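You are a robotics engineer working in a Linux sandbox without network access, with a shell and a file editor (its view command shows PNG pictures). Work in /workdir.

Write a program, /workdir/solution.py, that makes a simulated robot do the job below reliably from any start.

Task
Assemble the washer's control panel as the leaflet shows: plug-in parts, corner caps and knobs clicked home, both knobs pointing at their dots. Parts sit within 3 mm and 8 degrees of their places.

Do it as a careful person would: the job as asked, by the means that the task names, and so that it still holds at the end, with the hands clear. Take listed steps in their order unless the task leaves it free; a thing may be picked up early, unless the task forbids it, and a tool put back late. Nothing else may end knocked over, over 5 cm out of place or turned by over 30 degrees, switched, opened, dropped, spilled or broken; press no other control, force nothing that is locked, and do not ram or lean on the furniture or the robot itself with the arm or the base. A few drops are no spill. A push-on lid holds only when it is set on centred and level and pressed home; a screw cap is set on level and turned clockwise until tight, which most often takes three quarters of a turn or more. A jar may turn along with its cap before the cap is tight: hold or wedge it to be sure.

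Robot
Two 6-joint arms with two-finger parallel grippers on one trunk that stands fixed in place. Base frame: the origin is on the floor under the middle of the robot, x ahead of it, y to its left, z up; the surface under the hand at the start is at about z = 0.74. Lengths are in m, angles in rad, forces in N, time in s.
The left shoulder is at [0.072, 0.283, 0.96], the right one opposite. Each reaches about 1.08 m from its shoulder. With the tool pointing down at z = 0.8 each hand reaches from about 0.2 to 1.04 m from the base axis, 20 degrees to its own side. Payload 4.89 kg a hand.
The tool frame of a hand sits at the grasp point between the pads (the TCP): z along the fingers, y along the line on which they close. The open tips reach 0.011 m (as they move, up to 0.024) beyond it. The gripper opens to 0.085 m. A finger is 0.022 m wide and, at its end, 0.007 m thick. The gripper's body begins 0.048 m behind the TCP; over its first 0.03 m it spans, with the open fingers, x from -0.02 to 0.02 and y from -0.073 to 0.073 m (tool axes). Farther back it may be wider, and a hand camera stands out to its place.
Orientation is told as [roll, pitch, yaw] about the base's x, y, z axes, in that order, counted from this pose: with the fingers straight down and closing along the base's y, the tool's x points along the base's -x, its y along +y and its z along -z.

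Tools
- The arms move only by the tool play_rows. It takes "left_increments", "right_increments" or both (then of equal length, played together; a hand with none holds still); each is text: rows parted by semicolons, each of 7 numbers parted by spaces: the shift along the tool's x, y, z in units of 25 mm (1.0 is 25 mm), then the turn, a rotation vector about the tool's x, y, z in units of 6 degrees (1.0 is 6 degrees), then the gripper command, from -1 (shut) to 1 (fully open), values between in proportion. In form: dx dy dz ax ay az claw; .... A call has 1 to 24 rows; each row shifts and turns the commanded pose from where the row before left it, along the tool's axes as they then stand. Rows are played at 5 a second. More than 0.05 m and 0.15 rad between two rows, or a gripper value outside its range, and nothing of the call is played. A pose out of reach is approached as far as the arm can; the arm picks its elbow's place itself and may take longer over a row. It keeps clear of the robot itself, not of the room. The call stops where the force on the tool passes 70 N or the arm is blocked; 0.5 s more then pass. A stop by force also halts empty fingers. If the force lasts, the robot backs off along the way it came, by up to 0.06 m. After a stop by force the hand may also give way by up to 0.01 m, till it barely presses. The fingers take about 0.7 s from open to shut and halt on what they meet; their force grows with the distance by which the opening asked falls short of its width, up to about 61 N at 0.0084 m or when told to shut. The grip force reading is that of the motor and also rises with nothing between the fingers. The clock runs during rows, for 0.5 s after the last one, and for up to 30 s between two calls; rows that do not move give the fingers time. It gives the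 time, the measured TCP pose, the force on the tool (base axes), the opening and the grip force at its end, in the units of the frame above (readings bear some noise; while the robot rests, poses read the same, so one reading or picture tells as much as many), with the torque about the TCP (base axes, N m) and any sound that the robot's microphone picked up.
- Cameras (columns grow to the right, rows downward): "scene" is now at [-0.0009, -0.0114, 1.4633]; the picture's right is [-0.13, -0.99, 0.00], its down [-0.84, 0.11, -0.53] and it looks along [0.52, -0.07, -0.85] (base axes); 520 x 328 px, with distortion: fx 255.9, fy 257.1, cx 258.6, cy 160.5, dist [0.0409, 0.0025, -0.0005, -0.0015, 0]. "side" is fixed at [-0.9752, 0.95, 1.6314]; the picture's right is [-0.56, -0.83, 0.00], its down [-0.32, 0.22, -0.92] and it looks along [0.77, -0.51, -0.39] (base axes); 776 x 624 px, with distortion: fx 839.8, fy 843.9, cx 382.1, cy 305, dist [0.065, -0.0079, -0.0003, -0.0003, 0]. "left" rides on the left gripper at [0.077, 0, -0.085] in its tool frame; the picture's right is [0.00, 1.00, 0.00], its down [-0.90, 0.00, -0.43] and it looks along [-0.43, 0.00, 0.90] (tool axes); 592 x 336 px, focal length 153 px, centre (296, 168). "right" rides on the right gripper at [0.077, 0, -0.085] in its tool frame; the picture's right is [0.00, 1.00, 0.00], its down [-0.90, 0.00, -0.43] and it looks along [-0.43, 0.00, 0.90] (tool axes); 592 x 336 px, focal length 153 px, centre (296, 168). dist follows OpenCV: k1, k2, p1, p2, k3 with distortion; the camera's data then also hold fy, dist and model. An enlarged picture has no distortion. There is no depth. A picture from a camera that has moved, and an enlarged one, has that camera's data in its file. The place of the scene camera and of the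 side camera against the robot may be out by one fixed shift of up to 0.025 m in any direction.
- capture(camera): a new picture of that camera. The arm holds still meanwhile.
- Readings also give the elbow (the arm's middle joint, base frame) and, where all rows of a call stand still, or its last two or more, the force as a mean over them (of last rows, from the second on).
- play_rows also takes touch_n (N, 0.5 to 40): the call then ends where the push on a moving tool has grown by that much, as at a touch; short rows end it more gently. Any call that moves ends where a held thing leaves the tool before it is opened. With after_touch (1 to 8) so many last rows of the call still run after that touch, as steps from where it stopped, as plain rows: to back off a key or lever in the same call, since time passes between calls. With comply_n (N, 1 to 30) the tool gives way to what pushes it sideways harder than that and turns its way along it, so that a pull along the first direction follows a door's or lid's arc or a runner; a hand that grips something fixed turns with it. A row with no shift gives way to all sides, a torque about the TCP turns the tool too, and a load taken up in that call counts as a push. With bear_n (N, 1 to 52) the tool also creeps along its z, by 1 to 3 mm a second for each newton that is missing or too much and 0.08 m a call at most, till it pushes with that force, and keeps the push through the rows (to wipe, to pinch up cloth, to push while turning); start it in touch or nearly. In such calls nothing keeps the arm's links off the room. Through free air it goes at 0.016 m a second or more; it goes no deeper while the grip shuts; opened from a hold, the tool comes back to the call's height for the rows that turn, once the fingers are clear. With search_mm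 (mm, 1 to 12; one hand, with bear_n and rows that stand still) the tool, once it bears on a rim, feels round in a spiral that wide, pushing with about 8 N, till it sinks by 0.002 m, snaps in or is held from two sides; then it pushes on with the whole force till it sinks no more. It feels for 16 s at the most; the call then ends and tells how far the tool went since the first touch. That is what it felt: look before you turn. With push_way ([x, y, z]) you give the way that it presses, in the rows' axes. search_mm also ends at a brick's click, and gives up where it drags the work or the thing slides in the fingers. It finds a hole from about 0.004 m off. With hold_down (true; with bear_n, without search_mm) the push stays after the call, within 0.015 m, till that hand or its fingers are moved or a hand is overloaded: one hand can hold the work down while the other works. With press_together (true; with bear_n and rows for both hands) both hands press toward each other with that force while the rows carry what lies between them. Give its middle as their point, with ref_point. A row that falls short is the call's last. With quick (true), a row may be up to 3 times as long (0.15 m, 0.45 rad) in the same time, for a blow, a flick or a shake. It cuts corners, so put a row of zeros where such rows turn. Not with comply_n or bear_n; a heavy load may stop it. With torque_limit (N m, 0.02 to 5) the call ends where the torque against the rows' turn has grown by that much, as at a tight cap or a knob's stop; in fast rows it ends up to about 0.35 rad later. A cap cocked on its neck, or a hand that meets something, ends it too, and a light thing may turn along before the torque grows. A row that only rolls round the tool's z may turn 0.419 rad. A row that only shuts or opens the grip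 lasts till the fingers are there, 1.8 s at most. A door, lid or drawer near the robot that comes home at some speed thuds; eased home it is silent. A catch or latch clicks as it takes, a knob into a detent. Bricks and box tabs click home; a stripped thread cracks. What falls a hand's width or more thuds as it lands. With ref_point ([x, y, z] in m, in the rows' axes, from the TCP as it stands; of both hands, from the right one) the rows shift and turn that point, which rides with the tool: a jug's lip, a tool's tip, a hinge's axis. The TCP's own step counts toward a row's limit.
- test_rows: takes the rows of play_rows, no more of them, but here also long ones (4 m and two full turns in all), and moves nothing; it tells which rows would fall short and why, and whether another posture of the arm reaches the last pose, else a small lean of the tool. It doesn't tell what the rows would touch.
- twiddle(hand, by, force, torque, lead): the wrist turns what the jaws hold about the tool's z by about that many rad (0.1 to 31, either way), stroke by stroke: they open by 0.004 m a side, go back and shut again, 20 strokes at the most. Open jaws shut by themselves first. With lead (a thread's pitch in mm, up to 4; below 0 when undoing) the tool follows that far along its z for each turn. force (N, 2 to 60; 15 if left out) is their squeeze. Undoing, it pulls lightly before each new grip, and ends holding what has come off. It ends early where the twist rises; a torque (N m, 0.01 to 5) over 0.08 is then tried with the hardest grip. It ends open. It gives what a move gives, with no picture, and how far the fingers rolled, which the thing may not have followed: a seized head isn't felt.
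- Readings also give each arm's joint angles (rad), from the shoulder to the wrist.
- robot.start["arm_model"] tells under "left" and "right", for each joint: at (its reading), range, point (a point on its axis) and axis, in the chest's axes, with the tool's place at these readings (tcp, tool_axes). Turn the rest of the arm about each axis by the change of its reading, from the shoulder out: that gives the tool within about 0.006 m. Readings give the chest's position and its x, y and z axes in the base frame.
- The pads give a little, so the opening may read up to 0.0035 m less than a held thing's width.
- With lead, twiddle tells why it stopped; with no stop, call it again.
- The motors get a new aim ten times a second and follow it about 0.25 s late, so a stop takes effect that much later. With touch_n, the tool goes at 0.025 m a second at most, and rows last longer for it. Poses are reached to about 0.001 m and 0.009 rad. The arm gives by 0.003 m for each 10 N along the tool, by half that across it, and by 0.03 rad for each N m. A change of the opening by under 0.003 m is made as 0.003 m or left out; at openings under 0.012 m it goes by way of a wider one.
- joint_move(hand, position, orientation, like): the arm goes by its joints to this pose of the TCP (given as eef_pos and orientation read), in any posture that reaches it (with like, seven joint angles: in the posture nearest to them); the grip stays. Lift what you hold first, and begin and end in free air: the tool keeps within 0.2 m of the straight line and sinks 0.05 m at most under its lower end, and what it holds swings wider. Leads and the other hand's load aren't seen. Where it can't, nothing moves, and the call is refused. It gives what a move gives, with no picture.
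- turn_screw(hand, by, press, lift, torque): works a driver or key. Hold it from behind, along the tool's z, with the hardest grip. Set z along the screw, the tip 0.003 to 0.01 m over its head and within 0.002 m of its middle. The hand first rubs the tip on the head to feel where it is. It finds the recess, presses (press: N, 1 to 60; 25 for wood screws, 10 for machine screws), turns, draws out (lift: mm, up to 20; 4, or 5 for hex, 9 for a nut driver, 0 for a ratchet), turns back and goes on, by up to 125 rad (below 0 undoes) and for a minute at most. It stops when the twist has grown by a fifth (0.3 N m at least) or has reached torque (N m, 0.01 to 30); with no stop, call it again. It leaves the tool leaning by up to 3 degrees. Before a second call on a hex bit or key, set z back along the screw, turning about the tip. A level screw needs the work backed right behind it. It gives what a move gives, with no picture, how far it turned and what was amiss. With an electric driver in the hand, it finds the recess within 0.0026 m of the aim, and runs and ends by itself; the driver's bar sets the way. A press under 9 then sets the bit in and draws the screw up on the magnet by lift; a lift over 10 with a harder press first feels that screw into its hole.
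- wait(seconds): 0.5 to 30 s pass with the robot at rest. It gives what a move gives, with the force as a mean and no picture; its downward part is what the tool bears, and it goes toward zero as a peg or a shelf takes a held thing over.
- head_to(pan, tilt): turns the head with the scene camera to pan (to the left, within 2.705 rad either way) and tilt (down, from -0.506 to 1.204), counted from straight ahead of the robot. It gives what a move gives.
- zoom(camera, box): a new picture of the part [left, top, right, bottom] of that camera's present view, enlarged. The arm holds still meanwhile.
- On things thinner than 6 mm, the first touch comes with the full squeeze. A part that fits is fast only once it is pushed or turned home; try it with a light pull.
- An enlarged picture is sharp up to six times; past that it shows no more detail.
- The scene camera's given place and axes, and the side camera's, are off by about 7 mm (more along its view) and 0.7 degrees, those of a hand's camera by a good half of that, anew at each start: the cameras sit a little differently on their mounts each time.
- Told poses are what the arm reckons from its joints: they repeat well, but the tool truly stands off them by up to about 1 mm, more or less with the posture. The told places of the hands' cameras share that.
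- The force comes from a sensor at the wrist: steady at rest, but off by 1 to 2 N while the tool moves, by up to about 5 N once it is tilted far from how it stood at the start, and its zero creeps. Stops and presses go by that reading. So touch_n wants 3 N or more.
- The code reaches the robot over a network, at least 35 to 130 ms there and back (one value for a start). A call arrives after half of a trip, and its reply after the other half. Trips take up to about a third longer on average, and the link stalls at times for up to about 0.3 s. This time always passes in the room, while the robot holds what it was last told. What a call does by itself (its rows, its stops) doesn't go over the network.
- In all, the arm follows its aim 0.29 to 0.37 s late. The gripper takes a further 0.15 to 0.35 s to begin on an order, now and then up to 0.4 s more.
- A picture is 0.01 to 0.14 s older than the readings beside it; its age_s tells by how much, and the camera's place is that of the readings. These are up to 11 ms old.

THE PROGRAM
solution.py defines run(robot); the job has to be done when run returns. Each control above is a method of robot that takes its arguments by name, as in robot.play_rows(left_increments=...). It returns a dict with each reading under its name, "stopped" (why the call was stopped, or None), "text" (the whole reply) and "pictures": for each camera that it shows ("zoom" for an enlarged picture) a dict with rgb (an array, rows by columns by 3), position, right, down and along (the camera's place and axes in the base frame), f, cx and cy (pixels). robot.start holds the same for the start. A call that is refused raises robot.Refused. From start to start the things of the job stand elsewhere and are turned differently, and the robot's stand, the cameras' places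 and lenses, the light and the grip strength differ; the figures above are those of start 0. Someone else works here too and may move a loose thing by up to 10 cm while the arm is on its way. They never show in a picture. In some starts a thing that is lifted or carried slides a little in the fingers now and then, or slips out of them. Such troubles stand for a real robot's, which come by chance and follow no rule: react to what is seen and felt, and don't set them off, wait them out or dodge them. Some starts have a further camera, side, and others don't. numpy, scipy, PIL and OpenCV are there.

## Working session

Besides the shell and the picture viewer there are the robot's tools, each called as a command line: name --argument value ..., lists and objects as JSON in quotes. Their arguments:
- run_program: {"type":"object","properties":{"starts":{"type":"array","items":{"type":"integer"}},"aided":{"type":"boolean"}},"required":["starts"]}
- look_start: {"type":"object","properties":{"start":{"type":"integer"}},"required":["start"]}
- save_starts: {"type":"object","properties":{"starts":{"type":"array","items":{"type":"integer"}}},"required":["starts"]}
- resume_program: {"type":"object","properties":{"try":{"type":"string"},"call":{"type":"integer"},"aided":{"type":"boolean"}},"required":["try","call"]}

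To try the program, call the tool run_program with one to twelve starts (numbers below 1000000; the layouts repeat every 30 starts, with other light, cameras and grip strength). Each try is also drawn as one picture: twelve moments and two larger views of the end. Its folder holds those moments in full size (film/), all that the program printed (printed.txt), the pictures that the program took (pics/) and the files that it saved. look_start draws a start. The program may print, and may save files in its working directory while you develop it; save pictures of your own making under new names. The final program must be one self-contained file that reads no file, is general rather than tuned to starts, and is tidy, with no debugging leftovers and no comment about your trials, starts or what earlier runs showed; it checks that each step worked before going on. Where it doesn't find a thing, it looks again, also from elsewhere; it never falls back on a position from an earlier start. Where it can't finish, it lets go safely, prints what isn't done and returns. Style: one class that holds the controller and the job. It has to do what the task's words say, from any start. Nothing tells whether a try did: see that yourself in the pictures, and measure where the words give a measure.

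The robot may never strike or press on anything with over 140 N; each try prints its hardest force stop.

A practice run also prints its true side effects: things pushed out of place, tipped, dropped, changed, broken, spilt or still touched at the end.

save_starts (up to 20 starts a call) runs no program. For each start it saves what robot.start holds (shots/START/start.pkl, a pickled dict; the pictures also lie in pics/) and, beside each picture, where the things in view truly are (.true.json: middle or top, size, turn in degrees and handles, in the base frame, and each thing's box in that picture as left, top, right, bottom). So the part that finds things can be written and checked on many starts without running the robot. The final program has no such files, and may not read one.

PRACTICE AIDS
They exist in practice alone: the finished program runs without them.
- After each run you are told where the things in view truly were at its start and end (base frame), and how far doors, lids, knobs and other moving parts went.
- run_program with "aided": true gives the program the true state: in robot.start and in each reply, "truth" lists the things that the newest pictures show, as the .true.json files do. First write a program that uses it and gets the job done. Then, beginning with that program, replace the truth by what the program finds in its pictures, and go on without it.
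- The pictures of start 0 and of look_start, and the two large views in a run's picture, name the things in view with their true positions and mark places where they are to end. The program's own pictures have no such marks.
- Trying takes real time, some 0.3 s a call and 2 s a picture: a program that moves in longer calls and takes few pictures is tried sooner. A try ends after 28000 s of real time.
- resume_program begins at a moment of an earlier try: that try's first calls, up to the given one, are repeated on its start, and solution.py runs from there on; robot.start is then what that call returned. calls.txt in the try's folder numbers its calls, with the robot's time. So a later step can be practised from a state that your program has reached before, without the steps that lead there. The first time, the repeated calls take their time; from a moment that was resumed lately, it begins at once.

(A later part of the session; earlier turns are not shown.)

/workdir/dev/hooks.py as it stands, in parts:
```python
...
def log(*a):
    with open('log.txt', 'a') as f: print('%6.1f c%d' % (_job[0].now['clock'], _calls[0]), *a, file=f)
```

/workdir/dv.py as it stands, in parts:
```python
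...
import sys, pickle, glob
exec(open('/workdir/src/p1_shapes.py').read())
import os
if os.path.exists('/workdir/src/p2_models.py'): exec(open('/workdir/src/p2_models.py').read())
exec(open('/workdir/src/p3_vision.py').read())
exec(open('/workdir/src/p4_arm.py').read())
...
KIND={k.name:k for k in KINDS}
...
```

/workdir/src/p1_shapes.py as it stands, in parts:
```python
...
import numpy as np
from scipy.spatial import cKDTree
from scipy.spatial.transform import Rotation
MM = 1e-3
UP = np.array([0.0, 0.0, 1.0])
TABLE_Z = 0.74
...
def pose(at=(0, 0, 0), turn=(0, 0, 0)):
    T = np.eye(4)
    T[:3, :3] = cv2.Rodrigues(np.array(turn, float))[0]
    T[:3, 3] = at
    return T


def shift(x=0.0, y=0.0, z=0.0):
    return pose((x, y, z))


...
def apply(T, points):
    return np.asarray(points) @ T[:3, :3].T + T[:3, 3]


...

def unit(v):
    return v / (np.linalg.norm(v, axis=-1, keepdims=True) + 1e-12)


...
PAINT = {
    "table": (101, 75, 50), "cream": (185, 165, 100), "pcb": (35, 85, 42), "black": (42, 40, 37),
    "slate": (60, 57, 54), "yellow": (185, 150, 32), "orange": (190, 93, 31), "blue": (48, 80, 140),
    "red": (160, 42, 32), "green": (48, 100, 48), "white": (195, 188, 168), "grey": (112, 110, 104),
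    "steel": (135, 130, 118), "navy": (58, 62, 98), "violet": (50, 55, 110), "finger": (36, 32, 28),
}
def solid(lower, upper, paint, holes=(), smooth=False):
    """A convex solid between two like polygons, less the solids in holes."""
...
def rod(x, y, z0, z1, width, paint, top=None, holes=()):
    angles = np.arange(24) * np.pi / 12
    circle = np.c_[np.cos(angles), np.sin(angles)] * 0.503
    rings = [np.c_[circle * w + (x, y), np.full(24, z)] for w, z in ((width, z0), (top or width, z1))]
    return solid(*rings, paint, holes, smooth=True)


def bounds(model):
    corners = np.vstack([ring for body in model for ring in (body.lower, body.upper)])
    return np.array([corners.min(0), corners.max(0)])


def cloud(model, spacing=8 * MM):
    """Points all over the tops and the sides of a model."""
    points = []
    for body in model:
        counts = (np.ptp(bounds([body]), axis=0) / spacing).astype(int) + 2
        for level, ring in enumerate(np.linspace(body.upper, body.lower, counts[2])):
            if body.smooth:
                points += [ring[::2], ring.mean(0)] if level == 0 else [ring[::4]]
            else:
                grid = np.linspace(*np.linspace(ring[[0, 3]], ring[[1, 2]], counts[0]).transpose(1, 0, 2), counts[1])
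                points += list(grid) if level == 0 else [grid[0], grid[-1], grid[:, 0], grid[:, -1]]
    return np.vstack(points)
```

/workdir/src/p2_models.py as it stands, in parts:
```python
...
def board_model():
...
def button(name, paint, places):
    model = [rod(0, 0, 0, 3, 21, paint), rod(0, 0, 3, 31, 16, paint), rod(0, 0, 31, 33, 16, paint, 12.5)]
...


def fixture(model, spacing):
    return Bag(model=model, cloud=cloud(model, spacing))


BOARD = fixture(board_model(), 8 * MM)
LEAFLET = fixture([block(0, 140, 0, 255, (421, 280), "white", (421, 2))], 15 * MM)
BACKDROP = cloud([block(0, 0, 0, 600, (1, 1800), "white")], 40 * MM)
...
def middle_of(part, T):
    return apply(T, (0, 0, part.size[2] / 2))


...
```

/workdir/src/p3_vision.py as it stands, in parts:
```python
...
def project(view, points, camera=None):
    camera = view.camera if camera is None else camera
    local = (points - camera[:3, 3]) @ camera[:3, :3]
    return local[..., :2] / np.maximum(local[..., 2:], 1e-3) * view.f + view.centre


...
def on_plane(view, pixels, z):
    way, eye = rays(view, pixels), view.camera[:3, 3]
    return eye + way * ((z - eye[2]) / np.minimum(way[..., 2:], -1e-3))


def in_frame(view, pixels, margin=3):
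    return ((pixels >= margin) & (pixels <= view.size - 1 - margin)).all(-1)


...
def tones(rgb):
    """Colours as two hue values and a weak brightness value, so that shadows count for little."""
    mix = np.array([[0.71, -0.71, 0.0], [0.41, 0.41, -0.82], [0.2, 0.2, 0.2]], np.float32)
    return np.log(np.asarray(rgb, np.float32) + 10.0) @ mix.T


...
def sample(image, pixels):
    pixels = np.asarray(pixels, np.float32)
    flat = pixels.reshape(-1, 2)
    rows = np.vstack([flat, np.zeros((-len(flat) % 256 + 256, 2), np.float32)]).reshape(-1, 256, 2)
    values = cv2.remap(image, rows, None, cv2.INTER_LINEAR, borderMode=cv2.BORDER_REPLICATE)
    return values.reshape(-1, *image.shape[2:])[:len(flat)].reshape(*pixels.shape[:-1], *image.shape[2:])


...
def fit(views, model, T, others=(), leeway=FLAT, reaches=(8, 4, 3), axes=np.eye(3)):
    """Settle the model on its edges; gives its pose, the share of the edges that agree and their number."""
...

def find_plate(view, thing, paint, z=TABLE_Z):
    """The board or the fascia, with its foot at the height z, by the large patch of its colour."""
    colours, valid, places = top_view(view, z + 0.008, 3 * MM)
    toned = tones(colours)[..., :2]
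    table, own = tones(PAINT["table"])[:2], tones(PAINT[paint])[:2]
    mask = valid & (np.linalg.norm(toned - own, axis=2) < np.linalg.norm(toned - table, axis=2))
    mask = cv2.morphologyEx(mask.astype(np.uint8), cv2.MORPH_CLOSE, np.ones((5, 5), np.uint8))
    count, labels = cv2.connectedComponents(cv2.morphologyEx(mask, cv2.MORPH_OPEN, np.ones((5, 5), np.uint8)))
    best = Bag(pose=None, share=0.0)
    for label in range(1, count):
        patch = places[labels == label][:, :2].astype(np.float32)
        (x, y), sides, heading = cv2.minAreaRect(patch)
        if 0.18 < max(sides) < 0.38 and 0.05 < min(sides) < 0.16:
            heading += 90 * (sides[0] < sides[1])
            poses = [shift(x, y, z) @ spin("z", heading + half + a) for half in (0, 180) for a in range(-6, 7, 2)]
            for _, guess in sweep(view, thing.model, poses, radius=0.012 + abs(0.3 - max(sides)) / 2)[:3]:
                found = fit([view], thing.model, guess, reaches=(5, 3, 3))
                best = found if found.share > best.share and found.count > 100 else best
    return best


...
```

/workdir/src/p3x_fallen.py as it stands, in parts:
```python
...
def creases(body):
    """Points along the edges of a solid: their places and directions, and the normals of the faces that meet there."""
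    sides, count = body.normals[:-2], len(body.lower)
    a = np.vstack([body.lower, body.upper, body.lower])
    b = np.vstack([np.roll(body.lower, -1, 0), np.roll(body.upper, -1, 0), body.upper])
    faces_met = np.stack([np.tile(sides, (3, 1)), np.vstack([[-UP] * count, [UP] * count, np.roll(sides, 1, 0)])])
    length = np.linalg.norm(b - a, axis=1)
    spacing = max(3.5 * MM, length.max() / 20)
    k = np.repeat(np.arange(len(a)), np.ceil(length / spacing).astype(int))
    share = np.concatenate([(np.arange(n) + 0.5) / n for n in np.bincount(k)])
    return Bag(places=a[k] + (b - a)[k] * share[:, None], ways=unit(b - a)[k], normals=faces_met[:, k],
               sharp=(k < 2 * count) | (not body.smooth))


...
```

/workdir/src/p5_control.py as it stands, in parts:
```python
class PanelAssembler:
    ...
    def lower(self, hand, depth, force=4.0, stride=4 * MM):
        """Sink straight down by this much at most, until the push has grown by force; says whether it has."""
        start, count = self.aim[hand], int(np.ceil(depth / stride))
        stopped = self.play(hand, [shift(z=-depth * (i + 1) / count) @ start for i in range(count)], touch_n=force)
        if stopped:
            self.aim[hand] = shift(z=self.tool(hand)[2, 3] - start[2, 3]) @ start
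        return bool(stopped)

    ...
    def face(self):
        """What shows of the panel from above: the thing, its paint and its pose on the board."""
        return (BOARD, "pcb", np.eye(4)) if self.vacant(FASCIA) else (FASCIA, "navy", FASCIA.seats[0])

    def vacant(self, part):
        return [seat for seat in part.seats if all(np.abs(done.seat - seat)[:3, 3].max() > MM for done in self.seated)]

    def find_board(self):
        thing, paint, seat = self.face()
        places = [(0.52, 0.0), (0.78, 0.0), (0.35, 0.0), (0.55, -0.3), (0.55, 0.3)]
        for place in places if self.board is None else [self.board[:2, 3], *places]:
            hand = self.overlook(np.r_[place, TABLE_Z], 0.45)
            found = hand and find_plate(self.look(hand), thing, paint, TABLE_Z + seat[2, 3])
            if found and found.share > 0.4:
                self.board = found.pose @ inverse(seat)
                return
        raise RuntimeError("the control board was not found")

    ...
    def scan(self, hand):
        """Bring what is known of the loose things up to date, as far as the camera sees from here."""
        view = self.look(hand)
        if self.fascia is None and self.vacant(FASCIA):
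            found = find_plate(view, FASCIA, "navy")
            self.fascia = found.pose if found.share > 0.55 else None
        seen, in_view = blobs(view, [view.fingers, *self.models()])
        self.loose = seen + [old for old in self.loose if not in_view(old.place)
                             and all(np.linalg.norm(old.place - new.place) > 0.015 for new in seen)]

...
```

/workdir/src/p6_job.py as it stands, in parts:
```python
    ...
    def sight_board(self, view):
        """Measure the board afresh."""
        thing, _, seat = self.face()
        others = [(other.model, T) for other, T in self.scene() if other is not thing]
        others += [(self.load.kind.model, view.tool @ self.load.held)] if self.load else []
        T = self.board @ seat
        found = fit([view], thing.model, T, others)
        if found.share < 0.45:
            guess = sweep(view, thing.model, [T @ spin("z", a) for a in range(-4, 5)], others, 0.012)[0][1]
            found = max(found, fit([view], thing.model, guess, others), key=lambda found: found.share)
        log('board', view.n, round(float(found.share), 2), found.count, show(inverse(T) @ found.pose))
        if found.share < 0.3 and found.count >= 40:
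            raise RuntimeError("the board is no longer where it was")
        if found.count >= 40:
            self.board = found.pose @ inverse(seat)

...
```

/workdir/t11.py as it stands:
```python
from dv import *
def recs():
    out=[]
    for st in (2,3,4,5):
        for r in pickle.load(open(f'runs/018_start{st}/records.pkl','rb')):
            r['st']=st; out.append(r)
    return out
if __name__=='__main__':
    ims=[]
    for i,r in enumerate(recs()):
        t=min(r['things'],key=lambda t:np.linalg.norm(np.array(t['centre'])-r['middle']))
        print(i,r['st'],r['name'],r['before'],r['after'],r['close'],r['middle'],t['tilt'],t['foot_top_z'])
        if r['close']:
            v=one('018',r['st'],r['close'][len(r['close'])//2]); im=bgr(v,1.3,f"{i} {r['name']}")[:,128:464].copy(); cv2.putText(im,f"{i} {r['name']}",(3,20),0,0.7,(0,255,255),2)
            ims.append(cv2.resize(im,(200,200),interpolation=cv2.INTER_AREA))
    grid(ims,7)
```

```bash
cd /workdir && python3 - <<'E'
p='src/p1_shapes.py'; s=open(p).read()
s=s.replace('"pcb": (35, 85, 42)','"pcb": (32, 70, 36)').replace('"green": (48, 100, 48)','"green": (48, 110, 53)')
old=s[s.index('def cloud(model'):]
new='''def skin(body, spacing):
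    """Points all over the top and the sides of a solid."""
    counts, points = (np.ptp(bounds([body]), axis=0) / spacing).astype(int) + 2, []
    for level, ring in enumerate(np.linspace(body.upper, body.lower, counts[2])):
        if body.smooth:
            points += [ring[::2], ring.mean(0)] if level == 0 else [ring[::3]]
        else:
            grid = np.linspace(*np.linspace(ring[[0, 3]], ring[[1, 2]], counts[0]).transpose(1, 0, 2), counts[1])
            points += list(grid) if level == 0 else [grid[0], grid[-1], grid[:, 0], grid[:, -1]]
    points = np.vstack(points)
    for hole in body.holes:
        points = np.vstack([points, skin(hole, spacing)])
        points = points[(points @ hole.normals[:-2].T > hole.offsets[:-2] - 1e-6).any(1) | (points[:, 2] < hole.lower[0, 2])]
    return points


def cloud(model, spacing=5 * MM):
    return np.vstack([skin(body, spacing) for body in model])
'''
s=s.replace(old,new)
s=s.replace('''def unit(v):''','''def swing(a, b):
    """The least turn that takes the direction a to b."""
    axis = np.cross(a, b)
    return pose(turn=unit(axis) * np.arctan2(np.linalg.norm(axis), a @ b))


def unit(v):''')
open(p,'w').write(s)

p='src/p2_models.py'; s=open(p).read()
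s=s.replace('BOARD = fixture(board_model(), 8 * MM)','BOARD = fixture(board_model(), "pcb", 5 * MM)')
s=s.replace('(421, 2))], 15 * MM)','(421, 2))], "white", 15 * MM)')
s=s.replace('''def fixture(model, spacing):
    return Bag(model=model, cloud''','''def fixture(model, paint, spacing):
    return Bag(model=model, paint=paint, cloud''')
s=s.replace('''    model = [rod(0, 0, 0, 3, 21, paint), rod''','''    model = [rod(0, 0, 0, 3, 21, paint, holes=[rod(0, 0, 0, 3, 6.6, paint)]), rod''')
open(p,'w').write(s)

p='src/p3_vision.py'; s=open(p).read()
s=s.replace('def find_plate(view, thing, paint, z=TABLE_Z):','def find_plate(view, thing, z=TABLE_Z):')
s=s.replace('''tones(PAINT["table"])[:2], tones(PAINT[paint])[:2]''','''tones(PAINT["table"])[:2], tones(PAINT[thing.paint])[:2]''')
open(p,'w').write(s)
p='src/p5_control.py'; s=open(p).read()
s=s.replace('''the thing, its paint and its pose on the board."""
        return (BOARD, "pcb", np.eye(4)) if self.vacant(FASCIA) else (FASCIA, "navy", FASCIA.seats[0])''','''the thing and its pose on the board."""
        return (BOARD, np.eye(4)) if self.vacant(FASCIA) else (FASCIA, FASCIA.seats[0])''')
s=s.replace('thing, paint, seat = self.face()','thing, seat = self.face()').replace('thing, paint, TABLE_Z + seat','thing, TABLE_Z + seat').replace('find_plate(view, FASCIA, "navy")','find_plate(view, FASCIA)')
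open(p,'w').write(s)
p='src/p6_job.py'; s=open(p).read()
s=s.replace('thing, _, seat = self.face()','thing, seat = self.face()')
open(p,'w').write(s)
E
git init -q . 2>/dev/null; printf 'runs\nshots\nv\npics\nstart0\n*.pkl\n__pycache__\n' > .gitignore; git add -A >/dev/null 2>&1; git -c user.name=me -c user.email=me@x commit -qm wip; rm src/p3x_fallen.py; sed -i '/p3x_fallen/d' dv.py
cat >> src/p3_vision.py <<'E'


# ---------------------------------------------------------------- finding what has fallen on the board or the fascia


def novelty(before, after, carry, level, paint, ground):
    """For each pixel of the later picture: 1 where something of this paint has come onto the ground, else -1. carry
    leads from the later places of things at about this level to their earlier ones."""
    pixels = np.stack(np.meshgrid(*map(np.arange, after.size)), -1)
    old = tones(sample(before.smooth, project(before, apply(carry, on_plane(after, pixels, level))))) * (1, 1, 1.5)
    new = tones(cv2.GaussianBlur(after.rgb, (0, 0), 1.1)) * (1, 1, 1.5)
    new -= np.median(new - old, axis=(0, 1))
    gap = np.linalg.norm(np.maximum(np.maximum(cv2.erode(old, None) - new, new - cv2.dilate(old, None)), 0), axis=2)
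    own, other, table = (np.linalg.norm((new - tones(PAINT[name]))[..., :2], axis=2) for name in (paint, ground, "table"))
    return np.float32(np.clip(gap * (own < np.minimum(other + 0.2, table + 0.1)) / 0.12 - 1, -1, 1))


def support(views, points):
    """How strongly the pictures' evidence speaks for something being at each of the points."""
    pixels = [project(view, points) for view in views]
    return sum(sample(view.evidence, at) * in_frame(view, at, 0) for view, at in zip(views, pixels)) / len(views)


def newcomer(views, plate, part):
    """Where the part has come to lie on or against the plate, and how far off that may be; or None."""
    step = 3 * MM
    places = apply(plate, np.moveaxis(np.mgrid[-60:61, -28:29, 2:22], 0, -1) * step)
    score = gaussian_filter(support(views, places), 0.3 * np.sort(part.size)[1] / step, mode="constant", cval=-1)
    log('newcomer', round(float(score.max()), 2))
    if score.max() < 0.15:
        return None
    patches = label(score > 0.5 * score.max())[0]
    return places[patches == patches.flat[score.argmax()]].mean(0), max(4 * MM, 0.2 * part.radius)


def crease_field(view, blur):
    """The direction of the picture's edges, as a vector at twice their angle."""
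    gx, gy = (cv2.Sobel(tones(view.smooth), cv2.CV_32F, *order) for order in ((1, 0), (0, 1)))
    field = np.dstack([(gy * gy - gx * gx).sum(2), -2 * (gx * gy).sum(2)])
    return cv2.GaussianBlur(field / (np.linalg.norm(field, axis=2, keepdims=True) + 0.08), (0, 0), blur)


def creases(body, spacing):
    """Points along a solid's edges, as rows of: place, direction, and the normals of the two faces that meet there.
    On the flank of a round solid the direction is twice as long."""
    sides, count = body.normals[:-2], len(body.lower)
    a = np.vstack([body.lower, body.upper, body.lower])
    run = np.vstack([np.roll(body.lower, -1, 0), np.roll(body.upper, -1, 0), body.upper]) - a
    others = np.vstack([[-UP] * count, [UP] * count, np.roll(sides, 1, 0)])
    length = np.linalg.norm(run, axis=1)
    marks = np.arange(spacing / 2, length.sum(), spacing)
    k = np.searchsorted(length.cumsum(), marks)
    places = a[k] + run[k] * (1 - (length.cumsum()[k] - marks) / length[k])[:, None]
    return np.stack([places, unit(run[k]), np.tile(sides, (3, 1))[k], others[k]], 1), body.smooth & (k >= 2 * count)


def tumble_search(part, middle, spread, portraits, views):
    """Likely poses of a part that may lie any way up near this middle: a swarm of guesses closes in on those that
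    fill what is new in the portraits and that have their edges where the views show edges."""
    bodies = [body for body in part.model if np.ptp(bounds([body])[:, 2]) > 2.5 * MM]
    centre, random = bounds(bodies).mean(0), np.random.default_rng(0)
    edges, flank = map(np.concatenate, zip(*(creases(body, 0.3 * part.radius) for body in bodies)))
    edges[:, 0] -= centre
    inside = 0.85 * (random.permutation(part.cloud)[:80] - centre)
    turns, places = Rotation.random(3000, random_state=0), middle + random.normal(0, spread, (3000, 3))
    for blur in np.geomspace(0.7 * spread, 0.1 * spread, 14):
        R = turns.as_matrix().transpose(0, 2, 1)
        score = 0.3 * len(views) * support(portraits, inside @ R + places[:, None]).mean(1)
        points, ways, *normals = edges.transpose(1, 0, 2)[:, None] @ R
        points = points + places[:, None]
        for view in views:
            eye, pixels = view.camera[:3, 3], project(view, points)
            one, other = ((normal * (eye - points)).sum(2) > 0 for normal in normals)
            shown = (one != other) | (one & ~flank)
            x, y = np.moveaxis(unit(project(view, points + MM * ways) - pixels), 2, 0)
            sigma = blur * view.f / np.linalg.norm(middle - eye)
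            field = sample(crease_field(view, sigma), pixels) * (1 + sigma / 2)
            score += ((field[..., 0] * (x * x - y * y) + field[..., 1] * 2 * x * y) * shown).sum(1) / shown.sum(1)
        kept = np.repeat(np.argsort(-score)[:300], 10)
        jolt = random.normal(0, blur, (2, 3000, 3)) * (np.arange(3000) % 10 > 0)[:, None]
        turns, places = Rotation.from_rotvec(jolt[0] / part.radius) * turns[kept], places[kept] + 0.7 * jolt[1]
    flips = Rotation.create_group("D2" if part.round or part is FASCIA else "O").as_rotvec()
    return [pose(places[0], turns[0].as_rotvec()) @ pose(turn=flip) @ shift(*-centre) for flip in flips]
E
python3 - <<'E'
p='/workdir/src/p1_shapes.py'; s=open(p).read()
s=s.replace('from scipy.spatial import cKDTree','from scipy import ndimage\nfrom scipy.spatial import cKDTree')
open(p,'w').write(s)
p='/workdir/src/p3_vision.py'; s=open(p).read()
s=s.replace('score = gaussian_filter(','score = ndimage.gaussian_filter(').replace('patches = label(score','patches = ndimage.label(score')
s=s.replace('''that meet there.
    On the flank of a round solid the direction is twice as long."""''','''that meet there;
    and which of them lie on the flank of a round solid."""''')
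open(p,'w').write(s)
E
echo "log=lambda *a: None" >> dv.py
cat > t13.py <<'E'
from t11 import *
import sys,time
R=recs(); ims=[]; found={}
for i in (map(int,sys.argv[1:]) if len(sys.argv)>1 else range(len(R))):
    r=R[i]; P=KIND[r['name']]
    t0=time.time(); por=[]
    for a,b in zip(r['before'],r['after']):
        A,B=one('018',r['st'],a),one('018',r['st'],b)
        B.evidence=novelty(A,B,np.eye(4),0.758,P.paint,'pcb'); por.append(B)
    board=B.board
    new=newcomer(por,board,P)
    if not new: print(i,r['name'],'none'); continue
    c,spread=new
    if np.linalg.norm(c-r['middle'])>0.03: print(i,r['name'],'elsewhere',c); continue
    V=[one('018',r['st'],n) for n in r['close']]
    poses=tumble_search(P,c,spread,por,V)
    t1=time.time()
    fits=sorted((fit(V,P.model,T,[(BOARD.model,board)],(0.003,)*3+(0.1,)*3,(9,5,3)) for T in poses),key=lambda f:-f.share)
    f=fits[0]; found[i]=(r['name'],r['st'],r['close'][0],f.pose)
    t=min(r['things'],key=lambda t:np.linalg.norm(np.array(t['centre'])-r['middle']))
    print(i,r['name'],'loc',np.round((c-r['middle'])*1000),'fit',np.round((middle_of(P,f.pose)-r['middle'])*1000,1),'tilt',round(np.degrees(np.arccos(f.pose[2,2]))),t['tilt'],[round(float(x.share),2) for x in fits[:4]],'%.1f %.1f'%(t1-t0,time.time()-t1),flush=True)
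pickle.dump(found,open('fallen.pkl','wb')); print(len(BOARD.cloud),len(FASCIA.cloud))
E
python3 t13.py
```

```text
0 green button loc [2. 0. 0.] fit [-0.3 -0.4 -0.4] tilt 93 93 [0.79, 0.76, 0.33, 0.31] 4.5 0.1
1 buzzer loc [ 1.  0. -2.] fit [ 0.1 -0.2  0.2] tilt 1 0 [0.61, 0.6, 0.45, 0.45] 4.1 0.1
2 blue relay loc [ 0. -0.  1.] fit [ 0.2  0.2 -0.2] tilt 90 90 [0.74, 0.73, 0.54, 0.54] 2.3 0.7
3 white button loc [0. 2. 1.] fit [ 0.3 -0.2 -0.4] tilt 94 94 [0.75, 0.72, 0.32, 0.3] 4.5 0.1
4 fuse loc [-0. -0.  0.] fit [-0.1 -0.2 -0.6] tilt 116 116 [0.72, 0.72, 0.51, 0.5] 2.2 0.6
5 corner cap elsewhere [ 0.4876084  -0.06650449  0.76206818]
6 display loc [ 3.  2. -6.] fit [ 0.4 -0.  -0.9] tilt 154 154 [0.7, 0.7, 0.31, 0.24] 2.0 1.3
7 yellow relay loc [-0.  1.  5.] fit [-0.1  0.4  0.2] tilt 90 90 [0.85, 0.84, 0.6, 0.6] 2.3 0.6
8 green button loc [1. 2. 2.] fit [-0.5  0.8 -0.4] tilt 94 93 [0.81, 0.79, 0.26, 0.26] 4.5 0.1
9 buzzer loc [0. 1. 8.] fit [-0.3  0.2 -0.4] tilt 88 90 [0.74, 0.68, 0.62, 0.52] 4.3 0.1
10 blue relay loc [-1.  2.  2.] fit [-1.2  0.7  0. ] tilt 74 73 [0.87, 0.86, 0.58, 0.57] 2.4 0.6
11 white button loc [-1.  1. -2.] fit [-0.8 -0.1 -0.2] tilt 92 92 [0.91, 0.9, 0.36, 0.36] 4.6 0.1
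12 fuse loc [-0.  1.  4.] fit [-0.4  0.7  0.5] tilt 90 90 [0.92, 0.91, 0.65, 0.64] 2.3 0.6
13 corner cap loc [2. 2. 8.] fit [-1.1  0.4  0.3] tilt 88 90 [0.7, 0.68, 0.47, 0.45] 4.1 0.1
14 display loc [ 2.  3. -1.] fit [-0.5  0.6  0.2] tilt 94 95 [0.53, 0.52, 0.35, 0.35] 2.1 1.4
15 yellow relay loc [-2.  0.  1.] fit [-0.7  0.1 -0.6] tilt 90 90 [0.9, 0.9, 0.53, 0.52] 2.3 0.7
16 green button loc [0. 2. 0.] fit [ 1.5  0.4 -2.3] tilt 77 93 [0.3, 0.29, 0.24, 0.2] 4.5 0.1
17 blue relay loc [-1.  0.  4.] fit [-0.1  0.4  0.4] tilt 90 90 [0.68, 0.67, 0.47, 0.46] 2.3 0.6
18 white button loc [ 1. -0. -4.] fit [ 0.  -0.3  0.4] tilt 0 0 [0.71, 0.7, 0.14, 0.13] 4.7 0.1
19 fuse loc [ 1.  1. -0.] fit [-0.7  0.3 -0.4] tilt 75 76 [0.65, 0.64, 0.55, 0.54] 2.3 0.7
20 corner cap elsewhere [ 0.42549067 -0.21243745  0.76137838]
21 display none
22 yellow relay loc [0. 2. 4.] fit [-0.8  0.5 -0. ] tilt 89 90 [0.62, 0.61, 0.42, 0.41] 2.4 0.7
23 green button loc [1. 3. 2.] fit [0.3 0.  0.1] tilt 93 93 [0.89, 0.89, 0.29, 0.27] 4.8 0.1
24 buzzer loc [0. 3. 3.] fit [ 1.2  0.2 -0.4] tilt 88 90 [0.61, 0.61, 0.53, 0.52] 4.6 0.1
25 blue relay loc [ 0. -0.  3.] fit [0.8 0.2 0.4] tilt 90 90 [0.88, 0.88, 0.57, 0.56] 2.5 0.8
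26 white button loc [2. 2. 1.] fit [0.4 0.3 0. ] tilt 94 94 [0.85, 0.84, 0.42, 0.42] 4.9 0.1
27 fuse loc [ 1. -0.  0.] fit [ 0.7  0.7 -0.2] tilt 90 90 [0.89, 0.89, 0.63, 0.62] 2.4 0.7
28 corner cap elsewhere [0.49020629 0.10930746 0.76014679]
29 display loc [ 5.  1. -8.] fit [ 0.4  0.8 -0.3] tilt 73 73 [0.79, 0.78, 0.52, 0.52] 2.2 1.4
30 yellow relay loc [1. 1. 0.] fit [1.  0.5 0.5] tilt 79 79 [0.87, 0.85, 0.63, 0.62] 2.5 0.7
5288 2072bash: git: command not found
```

```bash
cd /workdir && wc -l src/*.py && cat build.sh && cat src/p1_shapes.py src/p2_models.py
```

```text
  117 src/p1_shapes.py
  112 src/p2_models.py
  402 src/p3_vision.py
  136 src/p4_arm.py
  253 src/p5_control.py
  379 src/p6_job.py
 1399 total
#!/bin/bash
# build.sh: the final program; build.sh dev [devfile...]: with hooks and logs
cd /workdir
if [ $# -gt 0 ]; then shift; cat src/p[0-9]_*.py dev/hooks.py "$@" > solution.py
else cat src/p[0-9]_*.py | grep -v -E '^\s*log\(|#dev$' > solution.py; fi
python3 -c "import ast;ast.parse(open('/workdir/solution.py').read())" && wc -l solution.py
from types import SimpleNamespace as Bag

import cv2
import numpy as np
from scipy import ndimage
from scipy.spatial import cKDTree
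from scipy.spatial.transform import Rotation

MM = 1e-3
UP = np.array([0.0, 0.0, 1.0])
TABLE_Z = 0.74

# ---------------------------------------------------------------- poses (4 x 4 matrices)


def pose(at=(0, 0, 0), turn=(0, 0, 0)):
    T = np.eye(4)
    T[:3, :3] = cv2.Rodrigues(np.array(turn, float))[0]
    T[:3, 3] = at
    return T


def shift(x=0.0, y=0.0, z=0.0):
    return pose((x, y, z))


def spin(axis, degrees):
    return pose(turn=np.eye(3)["xyz".index(axis)] * np.radians(degrees))


def inverse(T):
    return np.linalg.inv(T)


def apply(T, points):
    return np.asarray(points) @ T[:3, :3].T + T[:3, 3]


def turn_of(T):
    return Rotation.from_matrix(T[:3, :3]).as_rotvec()


def nudged(T, step):
    """T shifted by step[:3] and turned about its own origin by step[3:], both in the outer frame's axes."""
    out = pose(turn=step[3:]) @ T
    out[:3, 3] = T[:3, 3] + step[:3]
    return out


def swing(a, b):
    """The least turn that takes the direction a to b."""
    axis = np.cross(a, b)
    return pose(turn=unit(axis) * np.arctan2(np.linalg.norm(axis), a @ b))


def unit(v):
    return v / (np.linalg.norm(v, axis=-1, keepdims=True) + 1e-12)


# ---------------------------------------------------------------- solids (sizes given in mm)

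PAINT = {
    "table": (101, 75, 50), "cream": (185, 165, 100), "pcb": (32, 70, 36), "black": (42, 40, 37),
    "slate": (60, 57, 54), "yellow": (185, 150, 32), "orange": (190, 93, 31), "blue": (48, 80, 140),
    "red": (160, 42, 32), "green": (48, 110, 53), "white": (195, 188, 168), "grey": (112, 110, 104),
    "steel": (135, 130, 118), "navy": (58, 62, 98), "violet": (50, 55, 110), "finger": (36, 32, 28),
}


def solid(lower, upper, paint, holes=(), smooth=False):
    """A convex solid between two like polygons, less the solids in holes."""
    lower, upper = lower * MM, upper * MM
    sides = unit(np.cross(np.roll(lower, -1, 0) - lower, upper - lower))
    normals = np.vstack([sides, -UP, UP])
    offsets = np.r_[(sides * lower).sum(1), -lower[0, 2], upper[0, 2]]
    corners = np.vstack([lower, upper])
    middle = corners.mean(0)
    return Bag(lower=lower, upper=upper, normals=normals, offsets=offsets, middle=middle, holes=holes, smooth=smooth,
               radius=np.linalg.norm(corners - middle, axis=1).max(), colour=np.array(PAINT[paint], float))


def block(x, y, z0, z1, size, paint, top=None, holes=()):
    square = np.array([[-1, -1], [1, -1], [1, 1], [-1, 1]]) / 2
    rings = [np.c_[square * s + (x, y), np.full(4, z)] for s, z in ((size, z0), (size if top is None else top, z1))]
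    return solid(*rings, paint, holes)


def rod(x, y, z0, z1, width, paint, top=None, holes=()):
    angles = np.arange(24) * np.pi / 12
    circle = np.c_[np.cos(angles), np.sin(angles)] * 0.503
    rings = [np.c_[circle * w + (x, y), np.full(24, z)] for w, z in ((width, z0), (top or width, z1))]
    return solid(*rings, paint, holes, smooth=True)


def bounds(model):
    corners = np.vstack([ring for body in model for ring in (body.lower, body.upper)])
    return np.array([corners.min(0), corners.max(0)])


def skin(body, spacing):
    """Points all over the top and the sides of a solid."""
    counts, points = (np.ptp(bounds([body]), axis=0) / spacing).astype(int) + 2, []
    for level, ring in enumerate(np.linspace(body.upper, body.lower, counts[2])):
        if body.smooth:
            points += [ring[::2], ring.mean(0)] if level == 0 else [ring[::3]]
        else:
            grid = np.linspace(*np.linspace(ring[[0, 3]], ring[[1, 2]], counts[0]).transpose(1, 0, 2), counts[1])
            points += list(grid) if level == 0 else [grid[0], grid[-1], grid[:, 0], grid[:, -1]]
    points = np.vstack(points)
    for hole in body.holes:
        points = np.vstack([points, skin(hole, spacing)])
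        points = points[(points @ hole.normals[:-2].T > hole.offsets[:-2] - 1e-6).any(1) | (points[:, 2] < hole.lower[0, 2])]
    return points


def cloud(model, spacing=5 * MM):
    return np.vstack([skin(body, spacing) for body in model])


# ---------------------------------------------------------------- the panel
# Each thing's origin is the middle of its foot. The board's x runs along it, its y towards the display.

CORNERS = [(x, y) for y in (38, -38) for x in (-136, 136)]
SWITCHES = [((i - 2.5) * 36, -30) for i in range(6)]
SHAFTS = [(-100, 22), (100, 22)]
PCB_Z = 12.3


def socket(x, y, size, paint):
    outer, inner = np.add(size, 5), np.add(size, 1)
    return [block(x, y, PCB_Z, 18.8, outer, paint, holes=[block(x, y, PCB_Z, 18.8, inner, paint)]),
            block(x, y, PCB_Z, PCB_Z + 0.2, inner, "slate")]


def board_model():
    model = [block(0, 0, 0, 17, (300, 104), "cream", holes=[block(0, 0, 11, 17, (294, 98), "cream")]),
             block(0, 0, 11, PCB_Z, (282, 86), "pcb"),
             rod(122, -6, PCB_Z, 18.4, 23.6, "grey", holes=[rod(122, -6, PCB_Z, 18.4, 19.2, "grey")])]
    model += socket(-122, -6, (17, 20), "yellow") + socket(62, 24, (20, 17), "orange")
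    model += socket(-62, 24, (20, 17), "blue") + socket(80, -4, (22, 11), "red") + socket(0, 28, (54, 24), "black")
    model += [rod(x, -5, PCB_Z, 20.6, 7.6, "violet") for x in (-40, 30, 42)]
    for x, y in CORNERS:
        model += [rod(x, y, 11, 40, 15, "cream"), rod(x, y, 40, 54.5, 7.6, "cream"),
                  rod(x, y, 54.5, 57, 7.6, "cream", 4.4)]
    for x, y in SHAFTS:
        model += [block(x, y, PCB_Z, 23.4, (16, 16), "steel"), rod(x, y, 23.4, 44.2, 11, "grey"),
                  rod(x, y, 44.2, 52, 6.4, "steel"), rod(x, y, 52, 55.5, 6.4, "steel", 4)]
    for (x, y), paint in zip(SWITCHES, ["red", *["white"] * 4, "green"]):
        model += [block(x, y, PCB_Z, 18, (12, 12), "black"), rod(x, y, 18, 31, 6, paint),
                  rod(x, y, 31, 33, 6, paint, 3.7)]
    return model


def fascia_model():
    holes = [block(0, 28, 0, 4, (57, 27), "navy")]
    for places, width in ((CORNERS, 9), (SWITCHES, 18.4), (SHAFTS, 13.5)):
        holes += [rod(x, y, 0, 4, width, "navy") for x, y in places]
    return [block(0, 0, 0, 4, (300, 104), "navy", holes=holes), block(0, 0, 4, 18.2, (89.6, 12), "cream"),
            block(0, 0, 18.2, 20, (89.6, 12), "cream", (86, 8.4)),
            *[rod(x, 44.5, 4, 4.1, 5.6, "white") for x, _ in SHAFTS]]


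def kind(name, paint, size, model, bite, seats, turns=12, mouth=6.5, marks=None, clicks=True):
    """A sort of part. The fingers take it bite deep, and it looks alike in so many turns about its axis. It meets its
    seats on the board mouth above where it ends. marks are the light and the dark points that tell its top."""
    return Bag(name=name, paint=paint, size=np.array(size) * MM, round=size[0] == size[1], model=model,
               cloud=cloud(model), radius=np.ptp(bounds(model), axis=0).max() / 2, bite=bite * MM, mouth=mouth * MM,
               clicks=clicks, turns=[spin("z", 360 * i / turns) for i in range(turns)],
               marks=marks and [np.array([(x, y, size[2]) for x in xs for y in ys]) * MM for xs, ys in marks],
               seats=[shift(x * MM, y * MM, z * MM) @ spin("z", turn) for x, y, z, turn in seats])


def plug_in(name, paint, size, label, bite, x, y, turn=0):
    foot, height = np.array(size[:2]), size[2]
    model = [block(0, 0, 0, 2, foot - 2.4, paint, foot), block(0, 0, 2, height, foot, paint)]
    if label:
        model.append(block(0, 0, height, height + 0.1, label, "white"))
        marks = [((-4, -2, 0, 2, 4), (-1.5, 0, 1.5)), ((-8.3, 8.3), (-1.5, 0, 1.5))]
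    else:
        bars = [(x + side, y, (1.4, 5.6)) for x in (-15, 0, 15) for side in (-4, 4) for y in (-3.5, 3.5)]
        bars += [(x, y, (6.2, 1.4)) for x in (-15, 0, 15) for y in (-7, 0, 7)]
        model += [block(*place, height, height + 0.1, bar, "steel") for *place, bar in bars]
        marks = [((-19, -11, -4, 4, 11, 19), (-4, -3, 3, 4)), ((-15, -7.5, 0, 7.5, 15), (-4, -3, 3, 4))]
    return kind(name, paint, size, model, bite, [(x, y, PCB_Z, turn)], turns=2, marks=marks)


def button(name, paint, places):
    model = [rod(0, 0, 0, 3, 21, paint, holes=[rod(0, 0, 0, 3, 6.6, paint)]), rod(0, 0, 3, 31, 16, paint), rod(0, 0, 31, 33, 16, paint, 12.5)]
    return kind(name, paint, (16, 16, 33), model, 14, [(x, y, 18, 0) for x, y in places], mouth=15, clicks=False)


def fixture(model, paint, spacing):
    return Bag(model=model, paint=paint, cloud=cloud(model, spacing))


BOARD = fixture(board_model(), "pcb", 5 * MM)
LEAFLET = fixture([block(0, 140, 0, 255, (421, 280), "white", (421, 2))], "white", 15 * MM)
BACKDROP = cloud([block(0, 0, 0, 600, (1, 1800), "white")], 40 * MM)
FASCIA = kind("fascia", "navy", (90, 12, 20), fascia_model(), 12, [(0, 0, 40, 0)], turns=1, mouth=17, clicks=False)
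BUZZER = [rod(0, 0, 0, 17.8, 18, "black"), rod(0, 0, 17.8, 19, 18, "black", 16.3), rod(0, 0, 19, 19.1, 4, "grey")]
CAP = [rod(0, 0, 0, 14, 16, "grey"), rod(0, 0, 14, 16, 16, "grey", 12.7)]
KNOB = [rod(0, 0, 0, 16, 31, "white"), rod(0, 0, 16, 18, 31, "white", 27), block(0, 7.8, 18, 18.1, (2.7, 11.7), "red")]
STEPS = [  # as the leaflet has them
    [plug_in("yellow relay", "yellow", (20, 17, 22), (12, 10.5), 12, -122, -6, 90),
     plug_in("orange relay", "orange", (20, 17, 22), (12, 10.5), 12, 62, 24),
     plug_in("blue relay", "blue", (20, 17, 22), (12, 10.5), 12, -62, 24)],
    [kind("buzzer", "black", (18, 18, 19), BUZZER, 10, [(122, -6, PCB_Z, 0)],
          marks=[((-0.5, 0.5), (-0.5, 0.5)), ((-4, 4), (-4, 4))]),
     plug_in("fuse", "red", (22, 11, 22), (13.2, 6.6), 12, 80, -4),
     plug_in("display", "black", (54, 24, 31), None, 16, 0, 28)],
    [button("red button", "red", SWITCHES[:1]),
     button("white button", "white", SWITCHES[1:5]),
     button("green button", "green", SWITCHES[5:])],
    [FASCIA],
    [kind("corner cap", "grey", (16, 16, 16), CAP, 11, [(x, y, 44, 0) for x, y in CORNERS], mouth=13)],
    [kind("knob", "white", (31, 31, 18), KNOB, 13, [(x, y, 44.2, 0) for x, y in SHAFTS], turns=1, mouth=11.3,
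          marks=[((-4, 4), (5, 8, 11)), ((0,), (5, 8, 11))])],
]
KINDS = [part for step in STEPS for part in step]


def middle_of(part, T):
    return apply(T, (0, 0, part.size[2] / 2))


def resting(part, T, spot):
    """The part turned as T is, lying on the table with its middle over the spot."""
    T = shift(*(np.r_[spot[:2], 0] - middle_of(part, T))) @ T
    return shift(z=TABLE_Z - apply(T, part.cloud)[:, 2].min()) @ T
```

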